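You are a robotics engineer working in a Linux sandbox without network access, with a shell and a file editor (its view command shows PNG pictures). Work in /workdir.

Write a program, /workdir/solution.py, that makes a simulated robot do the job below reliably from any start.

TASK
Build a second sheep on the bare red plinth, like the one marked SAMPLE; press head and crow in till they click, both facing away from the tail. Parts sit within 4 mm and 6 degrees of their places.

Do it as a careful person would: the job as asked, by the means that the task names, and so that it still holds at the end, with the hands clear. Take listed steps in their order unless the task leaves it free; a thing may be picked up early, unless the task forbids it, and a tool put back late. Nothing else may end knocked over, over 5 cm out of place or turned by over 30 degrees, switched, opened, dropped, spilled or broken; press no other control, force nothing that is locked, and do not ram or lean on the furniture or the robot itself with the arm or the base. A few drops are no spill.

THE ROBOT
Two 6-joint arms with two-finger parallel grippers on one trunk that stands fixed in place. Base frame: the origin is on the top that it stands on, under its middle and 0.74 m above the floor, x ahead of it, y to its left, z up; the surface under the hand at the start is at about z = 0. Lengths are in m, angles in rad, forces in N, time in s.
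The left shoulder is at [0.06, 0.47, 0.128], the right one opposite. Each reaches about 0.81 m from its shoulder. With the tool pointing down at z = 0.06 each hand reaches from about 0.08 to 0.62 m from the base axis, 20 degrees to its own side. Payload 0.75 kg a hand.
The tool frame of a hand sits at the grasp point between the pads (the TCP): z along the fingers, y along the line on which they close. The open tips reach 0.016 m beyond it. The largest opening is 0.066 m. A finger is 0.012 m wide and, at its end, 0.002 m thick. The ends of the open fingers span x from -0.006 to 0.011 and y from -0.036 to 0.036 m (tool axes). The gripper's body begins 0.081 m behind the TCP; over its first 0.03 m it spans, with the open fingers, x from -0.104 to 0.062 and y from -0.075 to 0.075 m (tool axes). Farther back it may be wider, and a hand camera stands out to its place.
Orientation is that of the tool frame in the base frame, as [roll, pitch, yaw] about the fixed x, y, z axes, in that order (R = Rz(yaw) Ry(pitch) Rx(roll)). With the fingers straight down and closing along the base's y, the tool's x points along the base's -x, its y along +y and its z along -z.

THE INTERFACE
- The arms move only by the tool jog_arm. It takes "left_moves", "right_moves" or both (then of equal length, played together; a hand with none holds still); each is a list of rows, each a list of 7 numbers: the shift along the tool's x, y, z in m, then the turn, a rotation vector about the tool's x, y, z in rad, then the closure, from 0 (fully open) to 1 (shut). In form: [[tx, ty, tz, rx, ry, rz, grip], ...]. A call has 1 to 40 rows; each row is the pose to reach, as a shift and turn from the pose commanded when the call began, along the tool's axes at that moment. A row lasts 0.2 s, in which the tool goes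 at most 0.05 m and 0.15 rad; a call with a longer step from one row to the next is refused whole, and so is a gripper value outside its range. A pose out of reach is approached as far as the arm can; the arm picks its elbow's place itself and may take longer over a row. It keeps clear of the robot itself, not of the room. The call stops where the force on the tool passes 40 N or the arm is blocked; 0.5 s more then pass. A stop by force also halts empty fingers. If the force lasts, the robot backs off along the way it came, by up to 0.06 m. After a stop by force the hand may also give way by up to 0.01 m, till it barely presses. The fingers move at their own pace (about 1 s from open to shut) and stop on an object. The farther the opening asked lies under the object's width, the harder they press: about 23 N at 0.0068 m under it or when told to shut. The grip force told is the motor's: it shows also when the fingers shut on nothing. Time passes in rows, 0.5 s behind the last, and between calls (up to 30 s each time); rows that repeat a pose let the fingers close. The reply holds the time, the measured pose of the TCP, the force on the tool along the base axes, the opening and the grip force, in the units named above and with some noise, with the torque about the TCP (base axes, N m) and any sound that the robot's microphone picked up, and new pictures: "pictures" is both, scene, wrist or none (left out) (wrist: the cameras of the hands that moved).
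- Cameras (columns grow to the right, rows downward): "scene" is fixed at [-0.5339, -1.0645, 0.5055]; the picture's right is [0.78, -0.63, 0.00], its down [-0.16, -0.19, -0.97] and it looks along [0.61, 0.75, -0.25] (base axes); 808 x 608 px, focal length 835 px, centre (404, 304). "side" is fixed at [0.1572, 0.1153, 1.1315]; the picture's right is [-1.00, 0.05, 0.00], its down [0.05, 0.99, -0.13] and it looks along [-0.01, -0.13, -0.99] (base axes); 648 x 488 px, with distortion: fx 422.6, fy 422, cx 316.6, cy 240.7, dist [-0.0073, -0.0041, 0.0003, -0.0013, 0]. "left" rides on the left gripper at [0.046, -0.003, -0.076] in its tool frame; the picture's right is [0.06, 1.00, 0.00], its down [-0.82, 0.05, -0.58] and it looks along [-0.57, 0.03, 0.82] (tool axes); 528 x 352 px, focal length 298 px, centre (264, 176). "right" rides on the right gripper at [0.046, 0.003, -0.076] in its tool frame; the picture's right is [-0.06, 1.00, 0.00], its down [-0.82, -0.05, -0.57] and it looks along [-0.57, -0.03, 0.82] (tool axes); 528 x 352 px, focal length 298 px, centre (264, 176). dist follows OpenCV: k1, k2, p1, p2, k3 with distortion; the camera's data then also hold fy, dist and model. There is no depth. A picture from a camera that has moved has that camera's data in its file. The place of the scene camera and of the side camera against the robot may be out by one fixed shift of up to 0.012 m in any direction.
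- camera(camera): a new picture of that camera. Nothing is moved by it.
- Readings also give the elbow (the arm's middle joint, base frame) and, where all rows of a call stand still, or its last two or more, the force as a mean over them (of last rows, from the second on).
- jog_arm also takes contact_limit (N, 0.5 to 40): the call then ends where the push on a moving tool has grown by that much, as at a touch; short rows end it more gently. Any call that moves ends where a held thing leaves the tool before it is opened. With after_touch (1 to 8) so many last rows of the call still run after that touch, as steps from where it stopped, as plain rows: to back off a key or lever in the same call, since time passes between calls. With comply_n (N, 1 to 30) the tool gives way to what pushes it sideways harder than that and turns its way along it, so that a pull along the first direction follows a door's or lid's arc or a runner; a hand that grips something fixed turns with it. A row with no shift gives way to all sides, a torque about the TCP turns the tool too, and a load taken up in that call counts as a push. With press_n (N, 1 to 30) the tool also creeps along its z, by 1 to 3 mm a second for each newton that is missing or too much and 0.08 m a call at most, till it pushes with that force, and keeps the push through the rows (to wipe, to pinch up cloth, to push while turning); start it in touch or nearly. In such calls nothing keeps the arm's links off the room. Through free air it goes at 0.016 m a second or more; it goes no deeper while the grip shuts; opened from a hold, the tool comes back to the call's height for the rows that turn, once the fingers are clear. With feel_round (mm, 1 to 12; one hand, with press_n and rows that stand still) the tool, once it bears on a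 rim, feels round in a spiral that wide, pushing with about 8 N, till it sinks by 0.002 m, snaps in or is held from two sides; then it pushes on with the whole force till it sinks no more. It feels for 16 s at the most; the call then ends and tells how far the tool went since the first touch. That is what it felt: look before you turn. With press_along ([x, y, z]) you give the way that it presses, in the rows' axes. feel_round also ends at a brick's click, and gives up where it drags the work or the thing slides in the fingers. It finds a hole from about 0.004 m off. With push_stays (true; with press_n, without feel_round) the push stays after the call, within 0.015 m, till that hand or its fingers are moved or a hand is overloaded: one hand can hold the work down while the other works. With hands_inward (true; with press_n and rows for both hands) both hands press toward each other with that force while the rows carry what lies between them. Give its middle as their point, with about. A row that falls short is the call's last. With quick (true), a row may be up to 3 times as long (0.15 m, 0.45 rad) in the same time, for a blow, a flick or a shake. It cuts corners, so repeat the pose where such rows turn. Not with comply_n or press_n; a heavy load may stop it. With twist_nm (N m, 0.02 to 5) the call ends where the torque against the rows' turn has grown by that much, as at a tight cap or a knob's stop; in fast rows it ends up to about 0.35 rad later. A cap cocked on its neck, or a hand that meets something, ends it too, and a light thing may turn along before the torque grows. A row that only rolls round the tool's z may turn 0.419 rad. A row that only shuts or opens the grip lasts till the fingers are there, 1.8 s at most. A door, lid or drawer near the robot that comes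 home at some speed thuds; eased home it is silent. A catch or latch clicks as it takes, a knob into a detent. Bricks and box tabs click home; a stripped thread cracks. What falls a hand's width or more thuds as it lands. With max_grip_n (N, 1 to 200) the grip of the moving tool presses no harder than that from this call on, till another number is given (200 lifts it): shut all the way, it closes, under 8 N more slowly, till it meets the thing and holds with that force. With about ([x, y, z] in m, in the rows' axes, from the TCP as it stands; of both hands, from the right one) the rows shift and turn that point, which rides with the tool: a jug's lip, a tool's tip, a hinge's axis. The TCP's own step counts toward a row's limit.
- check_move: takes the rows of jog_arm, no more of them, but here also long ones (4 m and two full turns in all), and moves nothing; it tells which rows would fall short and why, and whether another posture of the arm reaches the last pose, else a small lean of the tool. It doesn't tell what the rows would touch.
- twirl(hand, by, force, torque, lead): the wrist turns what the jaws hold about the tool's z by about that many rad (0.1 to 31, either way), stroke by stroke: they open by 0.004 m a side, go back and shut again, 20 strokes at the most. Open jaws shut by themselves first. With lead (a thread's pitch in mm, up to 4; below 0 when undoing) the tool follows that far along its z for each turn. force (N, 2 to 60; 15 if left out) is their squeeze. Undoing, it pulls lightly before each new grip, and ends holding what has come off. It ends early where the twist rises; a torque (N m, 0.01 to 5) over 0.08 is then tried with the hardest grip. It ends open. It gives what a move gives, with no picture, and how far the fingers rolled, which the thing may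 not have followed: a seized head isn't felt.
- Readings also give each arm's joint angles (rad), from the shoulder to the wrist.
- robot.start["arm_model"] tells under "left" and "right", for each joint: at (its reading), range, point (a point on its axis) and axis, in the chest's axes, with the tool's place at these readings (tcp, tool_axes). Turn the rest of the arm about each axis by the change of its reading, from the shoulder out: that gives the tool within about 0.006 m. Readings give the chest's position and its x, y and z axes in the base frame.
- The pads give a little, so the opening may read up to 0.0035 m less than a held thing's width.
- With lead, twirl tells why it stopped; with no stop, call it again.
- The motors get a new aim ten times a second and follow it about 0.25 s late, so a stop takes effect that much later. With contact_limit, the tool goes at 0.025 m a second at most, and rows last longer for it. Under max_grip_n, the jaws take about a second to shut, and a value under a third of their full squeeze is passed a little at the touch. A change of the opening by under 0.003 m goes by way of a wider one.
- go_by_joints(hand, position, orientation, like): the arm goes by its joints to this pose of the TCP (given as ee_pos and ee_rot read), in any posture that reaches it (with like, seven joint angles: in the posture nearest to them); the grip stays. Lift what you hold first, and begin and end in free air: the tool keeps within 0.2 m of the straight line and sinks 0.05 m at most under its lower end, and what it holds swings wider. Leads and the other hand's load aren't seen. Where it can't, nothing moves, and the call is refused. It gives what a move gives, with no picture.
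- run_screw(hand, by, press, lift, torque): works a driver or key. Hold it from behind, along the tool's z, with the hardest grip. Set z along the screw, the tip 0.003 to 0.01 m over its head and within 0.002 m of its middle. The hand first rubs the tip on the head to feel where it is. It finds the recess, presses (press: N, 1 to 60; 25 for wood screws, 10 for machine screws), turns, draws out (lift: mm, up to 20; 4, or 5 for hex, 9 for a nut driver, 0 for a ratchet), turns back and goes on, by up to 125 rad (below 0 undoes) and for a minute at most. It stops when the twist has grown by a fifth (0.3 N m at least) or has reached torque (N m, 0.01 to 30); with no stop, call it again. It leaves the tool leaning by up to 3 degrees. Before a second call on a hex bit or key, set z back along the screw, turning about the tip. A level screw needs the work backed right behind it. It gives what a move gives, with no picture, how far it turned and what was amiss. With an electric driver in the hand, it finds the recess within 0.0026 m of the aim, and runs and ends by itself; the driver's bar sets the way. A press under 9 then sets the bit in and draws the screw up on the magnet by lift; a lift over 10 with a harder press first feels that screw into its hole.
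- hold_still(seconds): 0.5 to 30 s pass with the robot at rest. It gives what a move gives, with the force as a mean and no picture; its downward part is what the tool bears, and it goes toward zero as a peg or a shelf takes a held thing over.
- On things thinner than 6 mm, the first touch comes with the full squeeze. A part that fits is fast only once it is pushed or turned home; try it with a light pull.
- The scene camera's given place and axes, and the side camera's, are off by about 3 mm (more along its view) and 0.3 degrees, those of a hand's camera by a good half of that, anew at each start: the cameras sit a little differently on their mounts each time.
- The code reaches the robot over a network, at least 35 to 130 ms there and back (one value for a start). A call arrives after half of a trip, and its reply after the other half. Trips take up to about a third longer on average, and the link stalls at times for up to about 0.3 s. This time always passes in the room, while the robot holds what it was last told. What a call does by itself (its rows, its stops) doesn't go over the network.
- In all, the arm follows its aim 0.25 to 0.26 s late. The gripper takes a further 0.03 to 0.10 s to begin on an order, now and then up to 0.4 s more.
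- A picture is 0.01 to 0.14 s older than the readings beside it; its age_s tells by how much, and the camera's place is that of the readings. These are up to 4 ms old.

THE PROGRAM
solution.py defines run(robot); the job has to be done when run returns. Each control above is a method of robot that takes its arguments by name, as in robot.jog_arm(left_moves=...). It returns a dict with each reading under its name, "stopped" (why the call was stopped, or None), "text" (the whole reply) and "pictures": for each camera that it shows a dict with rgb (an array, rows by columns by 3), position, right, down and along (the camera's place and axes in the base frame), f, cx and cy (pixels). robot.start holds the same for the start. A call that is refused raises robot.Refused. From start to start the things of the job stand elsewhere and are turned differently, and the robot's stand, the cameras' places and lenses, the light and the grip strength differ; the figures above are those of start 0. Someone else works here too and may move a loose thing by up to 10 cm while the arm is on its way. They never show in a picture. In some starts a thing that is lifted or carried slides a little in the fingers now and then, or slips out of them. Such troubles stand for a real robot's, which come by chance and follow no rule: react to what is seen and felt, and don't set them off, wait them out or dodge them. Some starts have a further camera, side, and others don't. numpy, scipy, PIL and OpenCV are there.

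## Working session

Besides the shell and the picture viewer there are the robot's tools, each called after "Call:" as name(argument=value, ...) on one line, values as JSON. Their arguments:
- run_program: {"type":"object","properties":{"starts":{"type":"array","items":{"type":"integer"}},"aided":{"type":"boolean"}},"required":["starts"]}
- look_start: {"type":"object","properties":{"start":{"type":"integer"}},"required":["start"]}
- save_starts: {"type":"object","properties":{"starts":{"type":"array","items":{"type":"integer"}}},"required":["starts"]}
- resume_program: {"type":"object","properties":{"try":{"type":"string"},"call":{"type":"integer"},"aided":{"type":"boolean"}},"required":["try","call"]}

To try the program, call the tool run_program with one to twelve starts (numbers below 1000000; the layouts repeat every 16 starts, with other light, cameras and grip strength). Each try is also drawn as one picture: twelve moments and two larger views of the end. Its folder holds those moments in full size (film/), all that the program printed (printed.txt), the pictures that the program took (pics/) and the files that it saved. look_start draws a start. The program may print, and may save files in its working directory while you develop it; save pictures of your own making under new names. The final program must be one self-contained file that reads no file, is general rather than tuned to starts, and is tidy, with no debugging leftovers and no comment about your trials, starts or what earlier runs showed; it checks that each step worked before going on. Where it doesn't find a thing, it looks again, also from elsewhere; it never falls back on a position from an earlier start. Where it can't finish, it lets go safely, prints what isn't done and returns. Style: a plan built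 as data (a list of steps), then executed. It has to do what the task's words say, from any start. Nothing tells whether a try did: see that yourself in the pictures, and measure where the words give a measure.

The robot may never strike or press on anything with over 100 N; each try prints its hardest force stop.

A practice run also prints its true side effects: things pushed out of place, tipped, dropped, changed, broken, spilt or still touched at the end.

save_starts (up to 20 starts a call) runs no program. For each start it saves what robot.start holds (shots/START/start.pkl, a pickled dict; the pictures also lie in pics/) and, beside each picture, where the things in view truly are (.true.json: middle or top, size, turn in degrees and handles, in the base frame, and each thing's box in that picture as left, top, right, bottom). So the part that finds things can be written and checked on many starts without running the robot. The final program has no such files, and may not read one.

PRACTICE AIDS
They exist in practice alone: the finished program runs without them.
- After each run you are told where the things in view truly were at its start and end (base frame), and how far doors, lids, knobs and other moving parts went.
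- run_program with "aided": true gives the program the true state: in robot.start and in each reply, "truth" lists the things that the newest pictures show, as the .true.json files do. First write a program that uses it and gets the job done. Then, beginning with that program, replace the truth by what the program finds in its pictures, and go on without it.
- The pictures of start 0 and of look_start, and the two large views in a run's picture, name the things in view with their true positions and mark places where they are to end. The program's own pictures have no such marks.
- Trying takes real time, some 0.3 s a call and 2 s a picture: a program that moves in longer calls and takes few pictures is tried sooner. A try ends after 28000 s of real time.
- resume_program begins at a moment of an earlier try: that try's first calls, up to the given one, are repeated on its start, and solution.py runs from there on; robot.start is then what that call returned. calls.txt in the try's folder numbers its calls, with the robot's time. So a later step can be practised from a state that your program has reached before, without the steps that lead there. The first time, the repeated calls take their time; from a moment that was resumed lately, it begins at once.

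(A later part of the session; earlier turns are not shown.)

View /workdir/v/a.png

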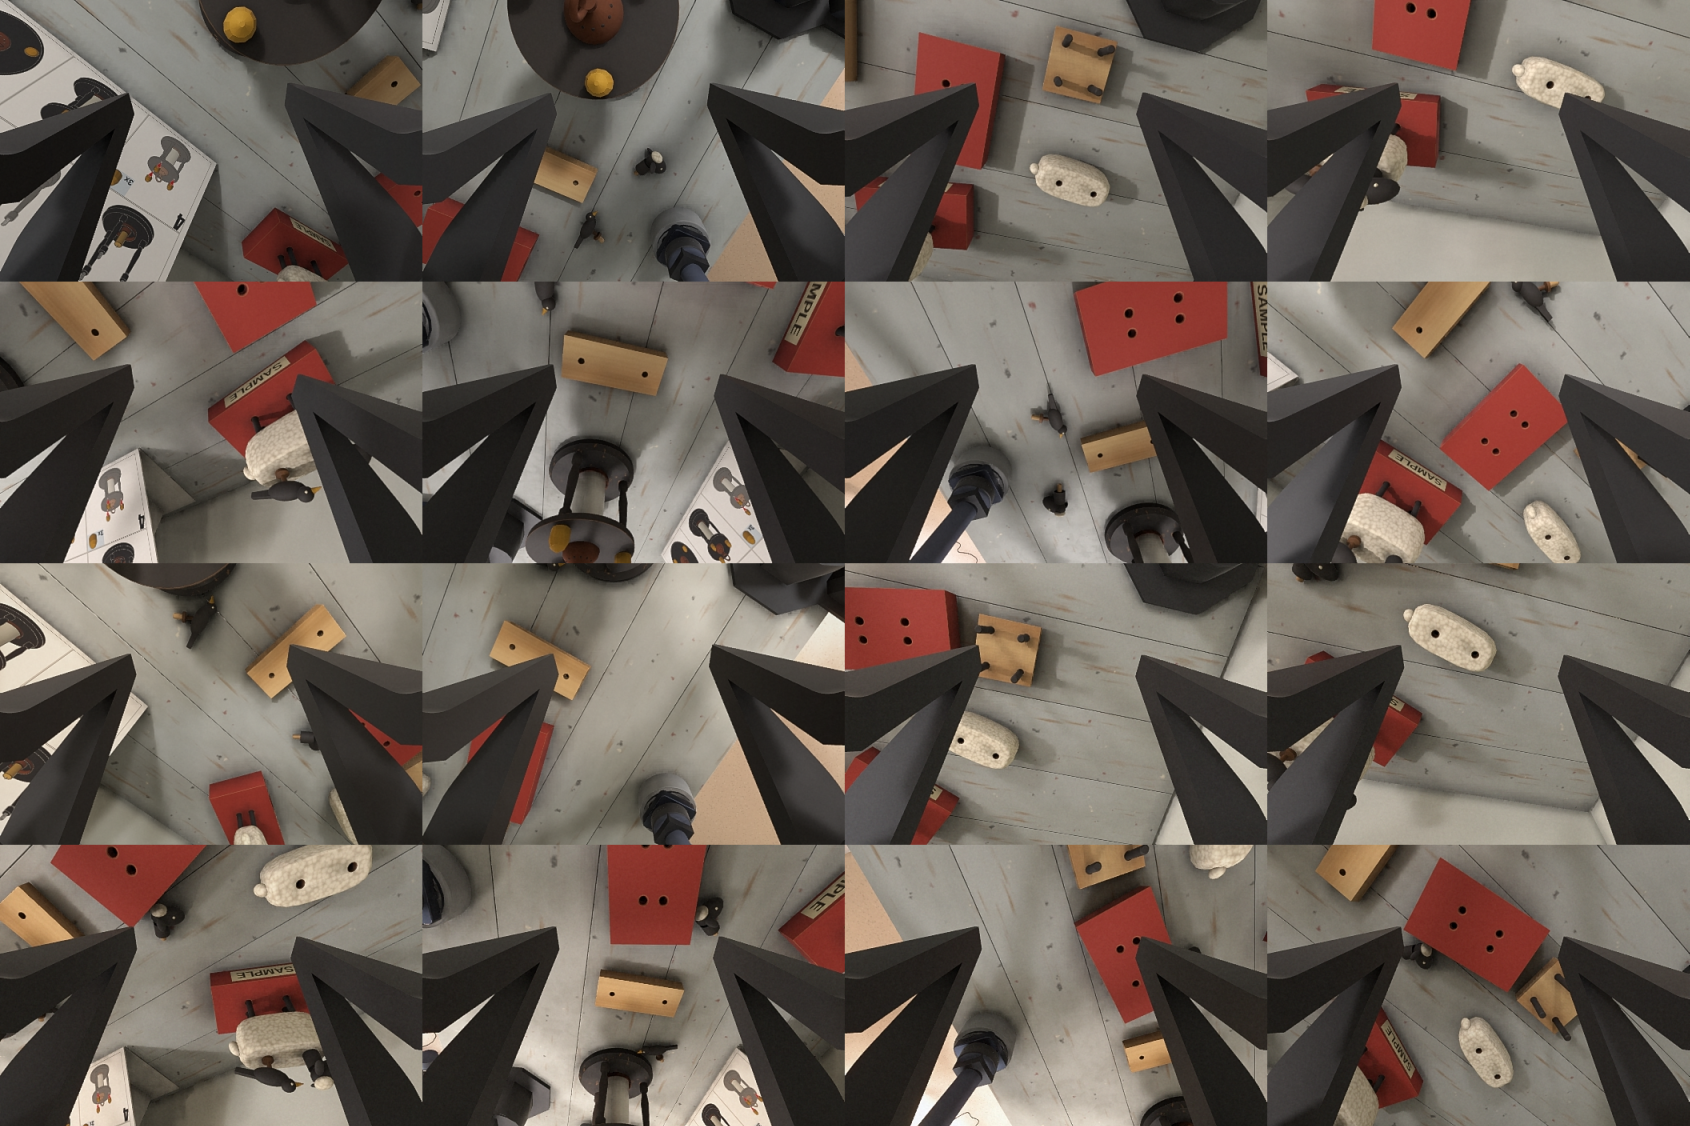

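Call:
run_program(starts=[1,2,3,5,6,7,8,9,10,12,14,15], aided=true)

```text
start 1: the program ran to its end; ended at 70 s after 60 calls; force stops 0; side effects: none; picture: runs/008_start1/film.png
truly, at the start (base frame, m): red drilled plinth middle [0.181, 0.054, 0.02], turned 76.0 degrees; black dowel leg middle [0.199, 0.266, 0.048], turned -90.0 degrees; black dowel leg middle [0.251, 0.266, 0.048], turned -90.0 degrees; black dowel leg middle [0.199, 0.214, 0.048], turned -90.0 degrees; black dowel leg middle [0.251, 0.214, 0.048], turned -90.0 degrees; woolly sheep body middle [0.258, 0.397, 0.03], turned 32.0 degrees; black sheep head middle [0.244, -0.068, 0.021], turned 135.0 degrees; wooden crow middle [0.307, -0.193, 0.008], turned -57.0 degrees; leaflet middle [0.584, -0.43, 0.133], turned -90.0 degrees; yellow acorn finial middle [0.317, -0.35, 0.175], turned -90.0 degrees; cracked chimney middle [0.265, -0.505, 0.062], turned -89.0 degrees; round lantern roof middle [0.255, -0.35, 0.189], turned -90.0 degrees; white chimney middle [0.255, -0.35, 0.086], turned -90.0 degrees; yellow acorn finial middle [0.224, -0.404, 0.175], turned -90.0 degrees; black candle lantern middle [0.255, -0.35, 0.084], turned -90.0 degrees; scrap tray middle [0.275, -0.64, 0.015], turned -90.0 degrees
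truly, at the end (base frame, m): red drilled plinth middle [0.181, 0.054, 0.02], turned 76.0 degrees; black dowel leg middle [0.199, 0.266, 0.048], turned -90.0 degrees; black dowel leg middle [0.251, 0.266, 0.048], turned -90.0 degrees; black dowel leg middle [0.199, 0.214, 0.048], turned -90.0 degrees; black dowel leg middle [0.251, 0.214, 0.048], turned -90.0 degrees; woolly sheep body middle [0.258, 0.397, 0.03], turned 32.0 degrees; black sheep head middle [0.244, -0.068, 0.021], turned 135.0 degrees; wooden crow middle [0.307, -0.193, 0.008], turned -57.0 degrees; yellow acorn finial middle [0.317, -0.35, 0.175], turned -90.0 degrees; yellow acorn finial middle [0.224, -0.404, 0.175], turned -90.0 degrees; round lantern roof middle [0.255, -0.35, 0.189], turned -90.0 degrees; yellow acorn finial middle [0.224, -0.296, 0.175], turned -90.0 degrees; cracked chimney middle [0.265, -0.505, 0.062], turned -89.0 degrees; white chimney middle [0.255, -0.35, 0.086], turned -90.0 degrees; finished sample sheep middle [0.548, 0.072, 0.097], turned -100.0 degrees; black candle lantern middle [0.255, -0.35, 0.084], turned -90.0 degrees
right [ 0.    0.   -0.08 -0.    0.25 -0.  ] [ 0.    1.06  0.45 -0.02  0.17  0.04]
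left [ 0.07 -0.01 -0.02  0.    0.04  0.07] [ 0.07  0.72  0.5  -0.01 -0.04  0.11]
settle [1.55 1.38 2.2  1.61 1.52 1.47] down [-0.9 -0.6 -1.8][1.5 0.7 0.9][ 0.8  0.7 -0.8]
settle [2.39 0.83 2.16 0.83 2.46 2.58] down [ 0.5  0.7 -0. ][-0.7 -0.1 -0.6][-1.4 -0.3 -0.7]
settle [1.59 3.13 2.51 3.15 1.41 3.36] down [-0.8  0.5 -0.9][2.2 2.  1.9][-0.   0.2 -1.9]
settle [2.37 0.3  1.72 1.82 1.37 0.8 ] down [-0.5  0.3 -1.2][0.  0.2 1.7][-0.8 -0.7  0.4]
wall 62.179707288742065

start 2: the program ran to its end; ended at 66 s after 60 calls; force stops 0; side effects: none; picture: runs/008_start2/film.png
truly, at the start (base frame, m): red drilled plinth middle [0.37, 0.083, 0.02], turned -177.0 degrees; black dowel leg middle [0.249, 0.266, 0.048], turned -90.0 degrees; black dowel leg middle [0.301, 0.266, 0.048], turned -90.0 degrees; black dowel leg middle [0.249, 0.214, 0.048], turned -90.0 degrees; black dowel leg middle [0.301, 0.214, 0.048], turned -90.0 degrees; woolly sheep body middle [0.502, 0.234, 0.03], turned -42.0 degrees; black sheep head middle [0.21, 0.058, 0.012], turned -26.0 degrees; wooden crow middle [0.449, -0.064, 0.009], turned -97.0 degrees; yellow acorn finial middle [0.367, -0.35, 0.175], turned -90.0 degrees; yellow acorn finial middle [0.274, -0.404, 0.175], turned -90.0 degrees; round lantern roof middle [0.305, -0.35, 0.189], turned -90.0 degrees; cracked chimney middle [0.315, -0.505, 0.062], turned -90.0 degrees; white chimney middle [0.305, -0.35, 0.086], turned -90.0 degrees; yellow acorn finial middle [0.274, -0.296, 0.175], turned -90.0 degrees; black candle lantern middle [0.305, -0.35, 0.084], turned -90.0 degrees; leaflet middle [0.634, -0.43, 0.133], turned -90.0 degrees
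truly, at the end (base frame, m): red drilled plinth middle [0.37, 0.083, 0.02], turned -177.0 degrees; black dowel leg middle [0.249, 0.266, 0.048], turned -90.0 degrees; black dowel leg middle [0.301, 0.266, 0.048], turned -90.0 degrees; black dowel leg middle [0.249, 0.214, 0.048], turned -90.0 degrees; black dowel leg middle [0.301, 0.214, 0.048], turned -90.0 degrees; woolly sheep body middle [0.502, 0.234, 0.03], turned -42.0 degrees; black sheep head middle [0.21, 0.058, 0.012], turned -26.0 degrees; wooden crow middle [0.449, -0.064, 0.009], turned -97.0 degrees; yellow acorn finial middle [0.274, -0.404, 0.175], turned -90.0 degrees; yellow acorn finial middle [0.367, -0.35, 0.175], turned -90.0 degrees; round lantern roof middle [0.305, -0.35, 0.189], turned -90.0 degrees; yellow acorn finial middle [0.274, -0.296, 0.175], turned -90.0 degrees; cracked chimney middle [0.315, -0.505, 0.062], turned -90.0 degrees; white chimney middle [0.305, -0.35, 0.086], turned -90.0 degrees; black candle lantern middle [0.305, -0.35, 0.084], turned -90.0 degrees; finished sample sheep middle [0.544, 0.004, 0.097], turned -91.0 degrees
right [ 0.03  0.02 -0.04 -0.11  0.02  0.04] [ 0.03  0.8   0.49 -0.13 -0.06  0.08]
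left [ 0.    0.   -0.02  0.    0.02  0.  ] [ 0.    0.7   0.5  -0.01 -0.06  0.04]
settle [1.56 2.15 1.36 2.34 2.19 1.88] down [-0.6 -0.5 -2.5][0.6 0.8 1.8][ 0.1  0.1 -0.4]
settle [1.89 1.29 1.66 2.43 2.35 1.97] down [ 0.4 -0.  -0.1][-0.9  0.4  0. ][0.2 1.  1. ]
settle [2.46 3.17 1.26 2.   1.21 1.6 ] down [-0.6 -0.6 -1.2][0.7 0.9 0.2][-0.7 -0.1  1.1]
settle [1.7  0.92 1.1  0.95 1.94 0.59] down [-0.3 -1.   0.4][-0.2 -0.4 -2.2][-0.1  0.3  1. ]
wall 63.29066610336304

start 3: the program crashed; ended at 2 s after 3 calls; force stops 0; side effects: none; picture: runs/008_start3/film.png
truly, at the start (base frame, m): red drilled plinth middle [0.398, 0.064, 0.02], turned -44.0 degrees; black dowel leg middle [0.249, 0.266, 0.048], turned -90.0 degrees; black dowel leg middle [0.301, 0.266, 0.048], turned -90.0 degrees; black dowel leg middle [0.249, 0.214, 0.048], turned -90.0 degrees; black dowel leg middle [0.301, 0.214, 0.048], turned -90.0 degrees; woolly sheep body middle [0.398, 0.27, 0.03], turned 107.0 degrees; black sheep head middle [0.21, 0.097, 0.012], turned 33.0 degrees; wooden crow middle [0.412, -0.205, 0.009], turned 135.0 degrees; yellow acorn finial middle [0.367, -0.35, 0.175], turned -90.0 degrees; yellow acorn finial middle [0.274, -0.404, 0.175], turned -90.0 degrees; round lantern roof middle [0.305, -0.35, 0.189], turned -90.0 degrees; cracked chimney middle [0.315, -0.505, 0.062], turned -90.0 degrees; white chimney middle [0.305, -0.35, 0.086], turned -90.0 degrees; yellow acorn finial middle [0.274, -0.296, 0.175], turned -90.0 degrees; black candle lantern middle [0.305, -0.35, 0.084], turned -90.0 degrees; leaflet middle [0.634, -0.43, 0.133], turned -90.0 degrees
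truly, at the end (base frame, m): red drilled plinth middle [0.398, 0.064, 0.02], turned -44.0 degrees; black dowel leg middle [0.249, 0.266, 0.048], turned -90.0 degrees; black dowel leg middle [0.301, 0.266, 0.048], turned -90.0 degrees; black dowel leg middle [0.249, 0.214, 0.048], turned -90.0 degrees; black dowel leg middle [0.301, 0.214, 0.048], turned -90.0 degrees; woolly sheep body middle [0.398, 0.27, 0.03], turned 107.0 degrees; black sheep head middle [0.21, 0.097, 0.012], turned 33.0 degrees; wooden crow middle [0.412, -0.205, 0.009], turned 135.0 degrees; yellow acorn finial middle [0.367, -0.35, 0.175], turned -90.0 degrees; yellow acorn finial middle [0.274, -0.404, 0.175], turned -90.0 degrees; round lantern roof middle [0.305, -0.35, 0.189], turned -90.0 degrees; cracked chimney middle [0.315, -0.505, 0.062], turned -90.0 degrees; white chimney middle [0.305, -0.35, 0.086], turned -90.0 degrees; yellow acorn finial middle [0.274, -0.296, 0.175], turned -90.0 degrees; black candle lantern middle [0.305, -0.35, 0.084], turned -90.0 degrees; leaflet middle [0.634, -0.43, 0.133], turned -90.0 degrees
right [ 0.03 -0.   -0.02  0.    0.02  0.03] [ 0.03  0.78  0.51 -0.01 -0.06  0.07]
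left [ 0.02 -0.01  0.01  0.    0.    0.02] [ 0.02  0.55  0.53 -0.01 -0.08  0.06]
wall 1.2354097366333008
Traceback (most recent call last):
  File "solution.py", line 710, in run
    T[2,3]=.31; R.slide(T,.04)
                ~~~~~~~^^^^^^^
  File "solution.py", line 650, in slide
    self.follow(self.line(self.tool, T), pace)
    ~~~~~~~~~~~^^^^^^^^^^^^^^^^^^^^^^^^^^^^^^^
  File "solution.py", line 628, in follow
    if not self.send(commands[1:]):
           ~~~~~~~~~^^^^^^^^^^^^^^
  File "solution.py", line 606, in send
    self.read(self.robot.jog_arm(**{self.hand + "_moves": rows}, pictures="none", **options))
              ~~~~~~~~~~~~~~~~~~^^^^^^^^^^^^^^^^^^^^^^^^^^^^^^^^^^^^^^^^^^^^^^^^^^^^^^^^^^^^
  File "solution.py", line 694, in f
    r=getattr(s._r,name)(**kw); s.add(name,kw,r); return r
Refused: -0.0015151515151516914 is not a number from 0 to 1

start 5: the program ran to its end; ended at 69 s after 60 calls; force stops 0; side effects: none; picture: runs/008_start5/film.png
truly, at the start (base frame, m): red drilled plinth middle [0.278, 0.092, 0.02], turned -3.0 degrees; black dowel leg middle [0.249, 0.266, 0.048], turned -90.0 degrees; black dowel leg middle [0.301, 0.266, 0.048], turned -90.0 degrees; black dowel leg middle [0.249, 0.214, 0.048], turned -90.0 degrees; black dowel leg middle [0.301, 0.214, 0.048], turned -90.0 degrees; woolly sheep body middle [0.491, 0.296, 0.03], turned -79.0 degrees; black sheep head middle [0.17, -0.159, 0.012], turned 1.0 degrees; wooden crow middle [0.162, 0.019, 0.009], turned -14.0 degrees; yellow acorn finial middle [0.274, -0.296, 0.175], turned -90.0 degrees; finished sample sheep middle [0.529, 0.025, 0.097], turned -73.0 degrees; round lantern roof middle [0.305, -0.35, 0.189], turned -90.0 degrees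; yellow acorn finial middle [0.367, -0.35, 0.175], turned -90.0 degrees; white chimney middle [0.305, -0.35, 0.086], turned -90.0 degrees; black candle lantern middle [0.305, -0.35, 0.084], turned -90.0 degrees; yellow acorn finial middle [0.274, -0.404, 0.175], turned -90.0 degrees
truly, at the end (base frame, m): red drilled plinth middle [0.278, 0.092, 0.02], turned -3.0 degrees; black dowel leg middle [0.249, 0.266, 0.048], turned -90.0 degrees; black dowel leg middle [0.301, 0.266, 0.048], turned -90.0 degrees; black dowel leg middle [0.249, 0.214, 0.048], turned -90.0 degrees; black dowel leg middle [0.301, 0.214, 0.048], turned -90.0 degrees; woolly sheep body middle [0.491, 0.296, 0.03], turned -79.0 degrees; black sheep head middle [0.17, -0.159, 0.012], turned 1.0 degrees; wooden crow middle [0.162, 0.019, 0.009], turned -14.0 degrees; yellow acorn finial middle [0.274, -0.404, 0.175], turned -90.0 degrees; yellow acorn finial middle [0.367, -0.35, 0.175], turned -90.0 degrees; round lantern roof middle [0.305, -0.35, 0.189], turned -90.0 degrees; yellow acorn finial middle [0.274, -0.296, 0.175], turned -90.0 degrees; cracked chimney middle [0.315, -0.505, 0.062], turned -90.0 degrees; white chimney middle [0.305, -0.35, 0.086], turned -90.0 degrees; finished sample sheep middle [0.529, 0.025, 0.097], turned -73.0 degrees; black candle lantern middle [0.305, -0.35, 0.084], turned -90.0 degrees
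right [-0.01 -0.02  0.02 -0.08  0.03 -0.03] [-0.01  1.21  0.55 -0.1  -0.05  0.01]
left [ 0.05  0.1  -0.12 -0.14  0.09  0.11] [ 0.05  0.75  0.41 -0.16  0.01  0.15]
settle [1.4  2.4  1.24 3.16 2.33 1.81] down [-1.1 -0.1  0.6][ 0.2  0.2 -0.7][-0.5  0.9 -0.6]
settle [2.51 2.27 1.51 1.74 0.78 1.7 ] down [ 1.  -0.6 -0.2][-0.   0.5 -1. ][-1.1  0.1  1.3]
settle [2.19 1.56 1.83 1.24 1.55 0.56] down [-0.4 -0.3 -1.1][0.1 0.6 1. ][-0.9 -0.4  1.7]
settle [0.98 1.66 1.87 0.83 0.36 0.54] down [-0.6 -0.4 -1.2][ 1.4  2.  -0.2][-0.3 -0.6  0.8]
wall 64.94940948486328

start 6: the program ran to its end; ended at 65 s after 60 calls; force stops 0; side effects: none; picture: runs/008_start6/film.png
truly, at the start (base frame, m): red drilled plinth middle [0.403, 0.052, 0.02], turned 53.0 degrees; black dowel leg middle [0.249, 0.266, 0.048], turned -90.0 degrees; black dowel leg middle [0.301, 0.266, 0.048], turned -90.0 degrees; black dowel leg middle [0.249, 0.214, 0.048], turned -90.0 degrees; black dowel leg middle [0.301, 0.214, 0.048], turned -90.0 degrees; woolly sheep body middle [0.312, 0.334, 0.03], turned -163.0 degrees; black sheep head middle [0.167, -0.036, 0.012], turned -3.0 degrees; wooden crow middle [0.422, -0.151, 0.009], turned -3.0 degrees; yellow acorn finial middle [0.274, -0.296, 0.175], turned -90.0 degrees; round lantern roof middle [0.305, -0.35, 0.189], turned -90.0 degrees; yellow acorn finial middle [0.367, -0.35, 0.175], turned -90.0 degrees; white chimney middle [0.305, -0.35, 0.086], turned -90.0 degrees; finished sample sheep middle [0.577, 0.083, 0.097], turned -92.0 degrees; black candle lantern middle [0.305, -0.35, 0.084], turned -90.0 degrees
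truly, at the end (base frame, m): red drilled plinth middle [0.403, 0.052, 0.02], turned 53.0 degrees; black dowel leg middle [0.249, 0.266, 0.048], turned -90.0 degrees; black dowel leg middle [0.301, 0.266, 0.048], turned -90.0 degrees; black dowel leg middle [0.249, 0.214, 0.048], turned -90.0 degrees; black dowel leg middle [0.301, 0.214, 0.048], turned -90.0 degrees; woolly sheep body middle [0.312, 0.334, 0.03], turned -163.0 degrees; black sheep head middle [0.167, -0.036, 0.012], turned -3.0 degrees; wooden crow middle [0.422, -0.151, 0.009], turned -3.0 degrees; yellow acorn finial middle [0.367, -0.35, 0.175], turned -90.0 degrees; round lantern roof middle [0.305, -0.35, 0.189], turned -90.0 degrees; yellow acorn finial middle [0.274, -0.296, 0.175], turned -90.0 degrees; cracked chimney middle [0.315, -0.505, 0.062], turned -90.0 degrees; white chimney middle [0.305, -0.35, 0.086], turned -90.0 degrees; finished sample sheep middle [0.577, 0.083, 0.097], turned -92.0 degrees; black candle lantern middle [0.305, -0.35, 0.084], turned -90.0 degrees; scrap tray middle [0.325, -0.64, 0.015], turned -90.0 degrees
right [-0.03  0.05 -0.03  0.08  0.08 -0.  ] [-0.03  1.27  0.5   0.06  0.    0.04]
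left [ 0.06  0.03 -0.03  0.    0.    0.06] [ 0.06  0.72  0.49 -0.01 -0.08  0.1 ]
settle [2.99 1.5  1.18 1.13 0.81 2.22] down [-0.4  0.8  0.7][-0.1  0.4 -0.3][ 0.1 -0.8 -0.3]
settle [2.56 2.35 0.72 0.47 0.49 0.33] down [-0.4  0.2 -0.7][ 0.1 -0.5 -0.5][ 0.6 -0.1  2.3]
settle [1.85 0.86 1.58 1.23 2.7  0.63] down [0.  0.5 0.6][ 0.2 -0.4  0.4][ 0.5  0.1 -0.5]
settle [1.69 0.57 2.46 1.54 1.37 2.34] down [-0.5 -0.4  2.4][ 0.2 -0.2  1.4][-0.7  1.3 -0.6]
wall 58.334113359451294

start 7: the program ran to its end; ended at 63 s after 60 calls; force stops 0; side effects: none; picture: runs/008_start7/film.png
truly, at the start (base frame, m): red drilled plinth middle [0.386, 0.063, 0.02], turned 101.0 degrees; black dowel leg middle [0.249, 0.316, 0.048], turned -90.0 degrees; black dowel leg middle [0.301, 0.316, 0.048], turned -90.0 degrees; black dowel leg middle [0.249, 0.264, 0.048], turned -90.0 degrees; black dowel leg middle [0.301, 0.264, 0.048], turned -90.0 degrees; woolly sheep body middle [0.233, 0.144, 0.03], turned 90.0 degrees; black sheep head middle [0.197, -0.073, 0.012], turned 120.0 degrees; wooden crow middle [0.466, -0.07, 0.009], turned 167.0 degrees; yellow acorn finial middle [0.274, -0.246, 0.175], turned -90.0 degrees; round lantern roof middle [0.305, -0.3, 0.189], turned -90.0 degrees; finished sample sheep middle [0.546, 0.095, 0.097], turned -87.0 degrees; white chimney middle [0.305, -0.3, 0.086], turned -90.0 degrees; black candle lantern middle [0.305, -0.3, 0.084], turned -90.0 degrees
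truly, at the end (base frame, m): red drilled plinth middle [0.386, 0.063, 0.02], turned 101.0 degrees; black dowel leg middle [0.249, 0.316, 0.048], turned -90.0 degrees; black dowel leg middle [0.301, 0.316, 0.048], turned -90.0 degrees; black dowel leg middle [0.249, 0.264, 0.048], turned -90.0 degrees; black dowel leg middle [0.301, 0.264, 0.048], turned -90.0 degrees; woolly sheep body middle [0.233, 0.144, 0.03], turned 90.0 degrees; black sheep head middle [0.197, -0.073, 0.012], turned 120.0 degrees; wooden crow middle [0.466, -0.07, 0.009], turned 167.0 degrees; yellow acorn finial middle [0.367, -0.3, 0.175], turned -90.0 degrees; round lantern roof middle [0.305, -0.3, 0.189], turned -90.0 degrees; cracked chimney middle [0.315, -0.455, 0.062], turned -90.0 degrees; yellow acorn finial middle [0.274, -0.246, 0.175], turned -90.0 degrees; white chimney middle [0.305, -0.3, 0.086], turned -90.0 degrees; finished sample sheep middle [0.546, 0.095, 0.097], turned -87.0 degrees; scrap tray middle [0.325, -0.59, 0.015], turned -90.0 degrees; black candle lantern middle [0.305, -0.3, 0.084], turned -90.0 degrees
right [-0.02 -0.18 -0.61  0.13  0.31  0.04] [-0.02  1.1  -0.08  0.11  0.23  0.08]
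left [ 0.13  0.03 -0.03 -0.16  0.05  0.04] [ 0.13  0.81  0.5  -0.17 -0.03  0.08]
settle [4.39 2.44 1.18 1.24 2.02 0.51] down [-1.  -0.5 -3.3][1.2 0.4 3.8][-2.5 -0.8 -2.7]
settle [3.14 1.71 0.91 0.71 1.13 1.48] down [-1.  -0.1  1.6][-0.2 -0.6  2.9][1.5 1.2 0.2]
settle [0.96 1.51 0.58 0.45 1.19 2.78] down [-1.2  0.6 -0.4][-0.6 -0.4  0.6][0.5 0.6 0.1]
settle [1.98 1.47 1.21 1.43 0.8  0.22] down [-0.8 -0.9 -1.6][0.4 0.1 1.8][0.8 0.5 1.2]
wall 57.614243030548096

start 8: the program ran to its end; ended at 65 s after 60 calls; force stops 0; side effects: none; picture: runs/008_start8/film.png
truly, at the start (base frame, m): red drilled plinth middle [0.274, 0.186, 0.02], turned 97.0 degrees; black dowel leg middle [0.199, 0.366, 0.048], turned -90.0 degrees; black dowel leg middle [0.251, 0.366, 0.048], turned -90.0 degrees; black dowel leg middle [0.199, 0.314, 0.048], turned -90.0 degrees; black dowel leg middle [0.251, 0.314, 0.048], turned -90.0 degrees; woolly sheep body middle [0.366, 0.407, 0.03], turned 75.0 degrees; black sheep head middle [0.103, 0.049, 0.012], turned -46.0 degrees; wooden crow middle [0.281, -0.077, 0.014], turned 108.0 degrees; cracked chimney middle [0.265, -0.405, 0.062], turned -90.0 degrees; yellow acorn finial middle [0.317, -0.25, 0.175], turned -90.0 degrees; yellow acorn finial middle [0.224, -0.304, 0.175], turned -90.0 degrees; scrap tray middle [0.275, -0.54, 0.015], turned -90.0 degrees; leaflet middle [0.584, -0.33, 0.133], turned -90.0 degrees; round lantern roof middle [0.255, -0.25, 0.189], turned -90.0 degrees; white chimney middle [0.255, -0.25, 0.086], turned -90.0 degrees; black candle lantern middle [0.255, -0.25, 0.084], turned -90.0 degrees
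truly, at the end (base frame, m): red drilled plinth middle [0.274, 0.186, 0.02], turned 97.0 degrees; black dowel leg middle [0.199, 0.366, 0.048], turned -90.0 degrees; black dowel leg middle [0.251, 0.366, 0.048], turned -90.0 degrees; black dowel leg middle [0.199, 0.314, 0.048], turned -90.0 degrees; black dowel leg middle [0.251, 0.314, 0.048], turned -90.0 degrees; woolly sheep body middle [0.366, 0.407, 0.03], turned 75.0 degrees; black sheep head middle [0.103, 0.049, 0.012], turned -46.0 degrees; wooden crow middle [0.281, -0.077, 0.014], turned 108.0 degrees; yellow acorn finial middle [0.224, -0.304, 0.175], turned -90.0 degrees; finished sample sheep middle [0.524, 0.166, 0.097], turned -94.0 degrees; yellow acorn finial middle [0.317, -0.25, 0.175], turned -90.0 degrees; cracked chimney middle [0.265, -0.405, 0.062], turned -90.0 degrees; round lantern roof middle [0.255, -0.25, 0.189], turned -90.0 degrees; scrap tray middle [0.275, -0.54, 0.015], turned -90.0 degrees; yellow acorn finial middle [0.224, -0.196, 0.175], turned -90.0 degrees; white chimney middle [0.255, -0.25, 0.086], turned -90.0 degrees
right [ 0.    0.04 -0.04 -0.    0.12  0.  ] [ 0.    0.82  0.48 -0.02  0.04  0.04]
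left [ 0.06 -0.    0.02 -0.    0.15  0.06] [ 0.06  0.63  0.55 -0.02  0.07  0.1 ]
settle [1.67 1.19 1.81 3.55 1.14 0.61] down [-1.2 -0.9 -0.4][ 1.1  0.4 -0.5][-0.4 -0.6  0.2]
settle [2.67 2.27 1.83 1.31 2.59 1.45] down [-0.1 -0.8 -0.2][ 0.1  0.1 -0.3][ 0.2  0.9 -0.8]
settle [1.55 2.35 0.71 2.19 1.59 2.53] down [-0.7 -0.2 -0.1][0.1 0.5 0.2][-1.6  0.2  0.1]
settle [2.02 2.12 1.6  2.2  1.32 3.37] down [ 0.8 -1.9  1.8][-0.5 -0.  -2.6][-0.2  0.1  0.1]
wall 60.91692805290222

start 9: the program ran to its end; ended at 69 s after 60 calls; force stops 0; side effects: none; picture: runs/008_start9/film.png
truly, at the start (base frame, m): red drilled plinth middle [0.227, 0.066, 0.02], turned 176.0 degrees; black dowel leg middle [0.249, 0.316, 0.048], turned -90.0 degrees; black dowel leg middle [0.301, 0.316, 0.048], turned -90.0 degrees; black dowel leg middle [0.249, 0.264, 0.048], turned -90.0 degrees; black dowel leg middle [0.301, 0.264, 0.048], turned -90.0 degrees; woolly sheep body middle [0.435, 0.203, 0.03], turned -60.0 degrees; black sheep head middle [0.204, 0.249, 0.012], turned 144.0 degrees; wooden crow middle [0.212, -0.077, 0.008], turned 63.0 degrees; cracked chimney middle [0.315, -0.455, 0.062], turned -90.0 degrees; yellow acorn finial middle [0.274, -0.354, 0.175], turned -90.0 degrees; yellow acorn finial middle [0.367, -0.3, 0.175], turned -90.0 degrees; round lantern roof middle [0.305, -0.3, 0.189], turned -90.0 degrees; white chimney middle [0.305, -0.3, 0.086], turned -90.0 degrees; scrap tray middle [0.325, -0.59, 0.015], turned -90.0 degrees; yellow acorn finial middle [0.274, -0.246, 0.175], turned -90.0 degrees; black candle lantern middle [0.305, -0.3, 0.084], turned -90.0 degrees
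truly, at the end (base frame, m): red drilled plinth middle [0.227, 0.066, 0.02], turned 176.0 degrees; black dowel leg middle [0.249, 0.316, 0.048], turned -90.0 degrees; black dowel leg middle [0.301, 0.316, 0.048], turned -90.0 degrees; black dowel leg middle [0.249, 0.264, 0.048], turned -90.0 degrees; black dowel leg middle [0.301, 0.264, 0.048], turned -90.0 degrees; woolly sheep body middle [0.435, 0.203, 0.03], turned -60.0 degrees; black sheep head middle [0.204, 0.249, 0.012], turned 144.0 degrees; wooden crow middle [0.212, -0.077, 0.008], turned 63.0 degrees; yellow acorn finial middle [0.274, -0.354, 0.175], turned -90.0 degrees; yellow acorn finial middle [0.367, -0.3, 0.175], turned -90.0 degrees; round lantern roof middle [0.305, -0.3, 0.189], turned -90.0 degrees; cracked chimney middle [0.315, -0.455, 0.062], turned -90.0 degrees; yellow acorn finial middle [0.274, -0.246, 0.175], turned -90.0 degrees; white chimney middle [0.305, -0.3, 0.086], turned -90.0 degrees; finished sample sheep middle [0.578, 0.094, 0.097], turned -94.0 degrees; scrap tray middle [0.325, -0.59, 0.015], turned -90.0 degrees
right [ 0.06 -0.    0.   -0.12 -0.    0.07] [ 0.06  0.78  0.53 -0.14 -0.08  0.11]
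left [ 0.15 -0.02  0.02 -0.11 -0.04  0.06] [ 0.15  0.62  0.54 -0.13 -0.12  0.1 ]
settle [0.48 2.06 1.24 2.67 2.15 0.52] down [ 0.2 -0.2 -1.4][-0.7  0.5  0.7][ 0.  -0.1 -0.9]
settle [0.68 0.69 2.43 2.02 0.8  0.38] down [-0.2 -0.6 -0.6][ 0.9  1.3 -0.1][-0.1 -0.3 -1.1]
settle [1.79 0.95 1.63 2.36 1.5  1.02] down [-0.5  0.5 -0.3][ 0.3 -0.1  1.8][-0.4 -0.1  0.9]
settle [0.63 1.05 1.49 1.22 1.17 1.19] down [-0.7 -0.6  0.2][-0.4  0.1 -1.8][-0.4  0.3  1.8]
wall 65.02101278305054

start 10: the program ran to its end; ended at 66 s after 60 calls; force stops 0; side effects: none; picture: runs/008_start10/film.png
truly, at the start (base frame, m): red drilled plinth middle [0.154, 0.084, 0.02], turned 0.0 degrees; black dowel leg middle [0.249, 0.316, 0.048], turned -90.0 degrees; black dowel leg middle [0.301, 0.316, 0.048], turned -90.0 degrees; black dowel leg middle [0.249, 0.264, 0.048], turned -90.0 degrees; black dowel leg middle [0.301, 0.264, 0.048], turned -90.0 degrees; woolly sheep body middle [0.442, 0.113, 0.03], turned -87.0 degrees; black sheep head middle [0.427, -0.09, 0.018], turned 96.0 degrees; wooden crow middle [0.286, 0.072, 0.009], turned 85.0 degrees; cracked chimney middle [0.315, -0.455, 0.062], turned -90.0 degrees; yellow acorn finial middle [0.274, -0.354, 0.175], turned -90.0 degrees; yellow acorn finial middle [0.367, -0.3, 0.175], turned -90.0 degrees; round lantern roof middle [0.305, -0.3, 0.189], turned -90.0 degrees; white chimney middle [0.305, -0.3, 0.086], turned -90.0 degrees; scrap tray middle [0.325, -0.59, 0.015], turned -90.0 degrees; yellow acorn finial middle [0.274, -0.246, 0.175], turned -90.0 degrees; black candle lantern middle [0.305, -0.3, 0.084], turned -90.0 degrees
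truly, at the end (base frame, m): red drilled plinth middle [0.154, 0.084, 0.02], turned 0.0 degrees; black dowel leg middle [0.249, 0.316, 0.048], turned -90.0 degrees; black dowel leg middle [0.301, 0.316, 0.048], turned -90.0 degrees; black dowel leg middle [0.249, 0.264, 0.048], turned -90.0 degrees; black dowel leg middle [0.301, 0.264, 0.048], turned -90.0 degrees; woolly sheep body middle [0.442, 0.113, 0.03], turned -87.0 degrees; black sheep head middle [0.427, -0.09, 0.018], turned 96.0 degrees; wooden crow middle [0.286, 0.072, 0.009], turned 85.0 degrees; yellow acorn finial middle [0.274, -0.354, 0.175], turned -90.0 degrees; yellow acorn finial middle [0.367, -0.3, 0.175], turned -90.0 degrees; round lantern roof middle [0.305, -0.3, 0.189], turned -90.0 degrees; cracked chimney middle [0.315, -0.455, 0.062], turned -90.0 degrees; yellow acorn finial middle [0.274, -0.246, 0.175], turned -90.0 degrees; white chimney middle [0.305, -0.3, 0.086], turned -90.0 degrees; finished sample sheep middle [0.554, 0.088, 0.097], turned -87.0 degrees; scrap tray middle [0.325, -0.59, 0.015], turned -90.0 degrees
right [-0.02  0.   -0.   -0.   -0.06 -0.02] [-0.02  0.78  0.52 -0.02 -0.14  0.02]
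left [0. 0. 0. 0. 0. 0.] [ 0.    0.65  0.53 -0.02 -0.08  0.04]
settle [3.34 3.77 5.23 0.68 4.2  4.43] down [-0.5  0.8 -1.1][ 0.1 -0.5  0.3][-0.1  0.  -0.8]
settle [1.01 0.68 3.16 2.21 2.3  0.64] down [-0.3  0.4  1.3][ 0.8  0.5 -1. ][1.2 0.2 0.4]
settle [1.88 1.73 1.71 0.77 1.59 0.68] down [ 0.6  0.6 -0.4][-0.7 -0.1 -0.9][ 0.8 -0.6 -0.7]
settle [1.67 2.65 4.   1.42 1.66 1.96] down [-1.5 -0.6  0.5][-0.6  0.7 -0.4][0.7 0.1 2.2]
wall 59.512799978256226

start 12: the program crashed; ended at 2 s after 3 calls; force stops 0; side effects: none; picture: runs/008_start12/film.png
truly, at the start (base frame, m): red drilled plinth middle [0.413, 0.286, 0.02], turned 180.0 degrees; black dowel leg middle [0.249, 0.266, 0.048], turned -90.0 degrees; black dowel leg middle [0.301, 0.266, 0.048], turned -90.0 degrees; black dowel leg middle [0.249, 0.214, 0.048], turned -90.0 degrees; black dowel leg middle [0.301, 0.214, 0.048], turned -90.0 degrees; woolly sheep body middle [0.339, 0.023, 0.03], turned -71.0 degrees; black sheep head middle [0.312, -0.143, 0.041], turned -108.0 degrees; wooden crow middle [0.172, 0.134, 0.008], turned 94.0 degrees; yellow acorn finial middle [0.367, -0.35, 0.175], turned -90.0 degrees; yellow acorn finial middle [0.274, -0.404, 0.175], turned -90.0 degrees; round lantern roof middle [0.305, -0.35, 0.189], turned -90.0 degrees; cracked chimney middle [0.315, -0.505, 0.062], turned -90.0 degrees; white chimney middle [0.305, -0.35, 0.086], turned -90.0 degrees; yellow acorn finial middle [0.274, -0.296, 0.175], turned -90.0 degrees; black candle lantern middle [0.305, -0.35, 0.084], turned -90.0 degrees; leaflet middle [0.634, -0.43, 0.133], turned -90.0 degrees
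truly, at the end (base frame, m): red drilled plinth middle [0.413, 0.286, 0.02], turned 180.0 degrees; black dowel leg middle [0.249, 0.266, 0.048], turned -90.0 degrees; black dowel leg middle [0.301, 0.266, 0.048], turned -90.0 degrees; black dowel leg middle [0.249, 0.214, 0.048], turned -90.0 degrees; black dowel leg middle [0.301, 0.214, 0.048], turned -90.0 degrees; woolly sheep body middle [0.339, 0.023, 0.03], turned -71.0 degrees; black sheep head middle [0.312, -0.143, 0.041], turned -108.0 degrees; wooden crow middle [0.172, 0.134, 0.008], turned 94.0 degrees; yellow acorn finial middle [0.367, -0.35, 0.175], turned -90.0 degrees; yellow acorn finial middle [0.274, -0.404, 0.175], turned -90.0 degrees; round lantern roof middle [0.305, -0.35, 0.189], turned -90.0 degrees; cracked chimney middle [0.315, -0.505, 0.062], turned -90.0 degrees; white chimney middle [0.305, -0.35, 0.086], turned -90.0 degrees; yellow acorn finial middle [0.274, -0.296, 0.175], turned -90.0 degrees; black candle lantern middle [0.305, -0.35, 0.084], turned -90.0 degrees; leaflet middle [0.634, -0.43, 0.133], turned -90.0 degrees
right [0. 0. 0. 0. 0. 0.] [ 0.    0.79  0.53 -0.02 -0.08  0.04]
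left [-0.02  0.01 -0.01 -0.   -0.   -0.02] [-0.02  0.54  0.52 -0.02 -0.08  0.02]
wall 1.169297695159912
Traceback (most recent call last):
  File "solution.py", line 710, in run
    T[2,3]=.31; R.slide(T,.04)
                ~~~~~~~^^^^^^^
  File "solution.py", line 650, in slide
    self.follow(self.line(self.tool, T), pace)
    ~~~~~~~~~~~^^^^^^^^^^^^^^^^^^^^^^^^^^^^^^^
  File "solution.py", line 628, in follow
    if not self.send(commands[1:]):
           ~~~~~~~~~^^^^^^^^^^^^^^
  File "solution.py", line 606, in send
    self.read(self.robot.jog_arm(**{self.hand + "_moves": rows}, pictures="none", **options))
              ~~~~~~~~~~~~~~~~~~^^^^^^^^^^^^^^^^^^^^^^^^^^^^^^^^^^^^^^^^^^^^^^^^^^^^^^^^^^^^
  File "solution.py", line 694, in f
    r=getattr(s._r,name)(**kw); s.add(name,kw,r); return r
Refused: -0.0015151515151516914 is not a number from 0 to 1

start 14: the program crashed; ended at 2 s after 3 calls; force stops 0; side effects: none; picture: runs/008_start14/film.png
truly, at the start (base frame, m): red drilled plinth middle [0.133, 0.256, 0.02], turned 82.0 degrees; black dowel leg middle [0.249, 0.366, 0.048], turned -90.0 degrees; black dowel leg middle [0.301, 0.366, 0.048], turned -90.0 degrees; black dowel leg middle [0.249, 0.314, 0.048], turned -90.0 degrees; black dowel leg middle [0.301, 0.314, 0.048], turned -90.0 degrees; woolly sheep body middle [0.423, 0.208, 0.03], turned 54.0 degrees; black sheep head middle [0.186, 0.037, 0.012], turned 45.0 degrees; wooden crow middle [0.303, -0.109, 0.009], turned -18.0 degrees; cracked chimney middle [0.315, -0.405, 0.062], turned -90.0 degrees; yellow acorn finial middle [0.274, -0.304, 0.175], turned -90.0 degrees; scrap tray middle [0.325, -0.54, 0.015], turned -90.0 degrees; yellow acorn finial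 middle [0.367, -0.25, 0.175], turned -90.0 degrees; round lantern roof middle [0.305, -0.25, 0.189], turned -90.0 degrees; white chimney middle [0.305, -0.25, 0.086], turned -90.0 degrees; leaflet middle [0.634, -0.33, 0.133], turned -90.0 degrees; black candle lantern middle [0.305, -0.25, 0.084], turned -90.0 degrees
truly, at the end (base frame, m): red drilled plinth middle [0.133, 0.256, 0.02], turned 82.0 degrees; black dowel leg middle [0.249, 0.366, 0.048], turned -90.0 degrees; black dowel leg middle [0.301, 0.366, 0.048], turned -90.0 degrees; black dowel leg middle [0.249, 0.314, 0.048], turned -90.0 degrees; black dowel leg middle [0.301, 0.314, 0.048], turned -90.0 degrees; woolly sheep body middle [0.423, 0.208, 0.03], turned 54.0 degrees; black sheep head middle [0.186, 0.037, 0.012], turned 45.0 degrees; wooden crow middle [0.303, -0.109, 0.009], turned -18.0 degrees; cracked chimney middle [0.315, -0.405, 0.062], turned -90.0 degrees; yellow acorn finial middle [0.274, -0.304, 0.175], turned -90.0 degrees; scrap tray middle [0.325, -0.54, 0.015], turned -90.0 degrees; yellow acorn finial middle [0.367, -0.25, 0.175], turned -90.0 degrees; round lantern roof middle [0.305, -0.25, 0.189], turned -90.0 degrees; white chimney middle [0.305, -0.25, 0.086], turned -90.0 degrees; leaflet middle [0.634, -0.33, 0.133], turned -90.0 degrees; black candle lantern middle [0.305, -0.25, 0.084], turned -90.0 degrees
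right [ 0.   -0.02  0.    0.    0.02 -0.  ] [ 0.    0.76  0.53 -0.01 -0.06  0.04]
left [ 0.    0.02 -0.02  0.    0.    0.  ] [ 0.    0.71  0.51 -0.01 -0.08  0.04]
wall 1.3782057762145996
Traceback (most recent call last):
  File "solution.py", line 710, in run
    T[2,3]=.31; R.slide(T,.04)
                ~~~~~~~^^^^^^^
  File "solution.py", line 650, in slide
    self.follow(self.line(self.tool, T), pace)
    ~~~~~~~~~~~^^^^^^^^^^^^^^^^^^^^^^^^^^^^^^^
  File "solution.py", line 628, in follow
    if not self.send(commands[1:]):
           ~~~~~~~~~^^^^^^^^^^^^^^
  File "solution.py", line 606, in send
    self.read(self.robot.jog_arm(**{self.hand + "_moves": rows}, pictures="none", **options))
              ~~~~~~~~~~~~~~~~~~^^^^^^^^^^^^^^^^^^^^^^^^^^^^^^^^^^^^^^^^^^^^^^^^^^^^^^^^^^^^
  File "solution.py", line 694, in f
    r=getattr(s._r,name)(**kw); s.add(name,kw,r); return r
Refused: -0.0015151515151516914 is not a number from 0 to 1

start 15: the program crashed; ended at 2 s after 3 calls; force stops 0; side effects: none; picture: runs/008_start15/film.png
truly, at the start (base frame, m): red drilled plinth middle [0.375, 0.105, 0.02], turned 25.0 degrees; black dowel leg middle [0.249, 0.266, 0.048], turned -90.0 degrees; black dowel leg middle [0.301, 0.266, 0.048], turned -90.0 degrees; black dowel leg middle [0.249, 0.214, 0.048], turned -90.0 degrees; black dowel leg middle [0.301, 0.214, 0.048], turned -90.0 degrees; woolly sheep body middle [0.467, 0.279, 0.03], turned -173.0 degrees; black sheep head middle [0.155, 0.189, 0.012], turned -167.0 degrees; wooden crow middle [0.187, -0.166, 0.009], turned 70.0 degrees; yellow acorn finial middle [0.367, -0.35, 0.175], turned -90.0 degrees; yellow acorn finial middle [0.274, -0.404, 0.175], turned -90.0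 degrees; round lantern roof middle [0.305, -0.35, 0.189], turned -90.0 degrees; cracked chimney middle [0.315, -0.505, 0.062], turned -90.0 degrees; white chimney middle [0.305, -0.35, 0.086], turned -90.0 degrees; yellow acorn finial middle [0.274, -0.296, 0.175], turned -90.0 degrees; black candle lantern middle [0.305, -0.35, 0.084], turned -90.0 degrees; leaflet middle [0.634, -0.43, 0.133], turned -90.0 degrees
truly, at the end (base frame, m): red drilled plinth middle [0.375, 0.105, 0.02], turned 25.0 degrees; black dowel leg middle [0.249, 0.266, 0.048], turned -90.0 degrees; black dowel leg middle [0.301, 0.266, 0.048], turned -90.0 degrees; black dowel leg middle [0.249, 0.214, 0.048], turned -90.0 degrees; black dowel leg middle [0.301, 0.214, 0.048], turned -90.0 degrees; woolly sheep body middle [0.467, 0.279, 0.03], turned -173.0 degrees; black sheep head middle [0.155, 0.189, 0.012], turned -167.0 degrees; wooden crow middle [0.187, -0.166, 0.009], turned 70.0 degrees; yellow acorn finial middle [0.367, -0.35, 0.175], turned -90.0 degrees; yellow acorn finial middle [0.274, -0.404, 0.175], turned -90.0 degrees; round lantern roof middle [0.305, -0.35, 0.189], turned -90.0 degrees; cracked chimney middle [0.315, -0.505, 0.062], turned -90.0 degrees; white chimney middle [0.305, -0.35, 0.086], turned -90.0 degrees; yellow acorn finial middle [0.274, -0.296, 0.175], turned -90.0 degrees; black candle lantern middle [0.305, -0.35, 0.084], turned -90.0 degrees; leaflet middle [0.634, -0.43, 0.133], turned -90.0 degrees
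right [ 0.   -0.    0.    0.11 -0.   -0.01] [ 0.    0.79  0.53  0.1  -0.08  0.03]
left [ 0.02 -0.01  0.01 -0.02  0.05  0.01] [ 0.02  0.65  0.53 -0.04 -0.03  0.05]
wall 1.32491135597229
Traceback (most recent call last):
  File "solution.py", line 710, in run
    T[2,3]=.31; R.slide(T,.04)
                ~~~~~~~^^^^^^^
  File "solution.py", line 650, in slide
    self.follow(self.line(self.tool, T), pace)
    ~~~~~~~~~~~^^^^^^^^^^^^^^^^^^^^^^^^^^^^^^^
  File "solution.py", line 628, in follow
    if not self.send(commands[1:]):
           ~~~~~~~~~^^^^^^^^^^^^^^
  File "solution.py", line 606, in send
    self.read(self.robot.jog_arm(**{self.hand + "_moves": rows}, pictures="none", **options))
              ~~~~~~~~~~~~~~~~~~^^^^^^^^^^^^^^^^^^^^^^^^^^^^^^^^^^^^^^^^^^^^^^^^^^^^^^^^^^^^
  File "solution.py", line 694, in f
    r=getattr(s._r,name)(**kw); s.add(name,kw,r); return r
Refused: -0.0015151515151516914 is not a number from 0 to 1
```

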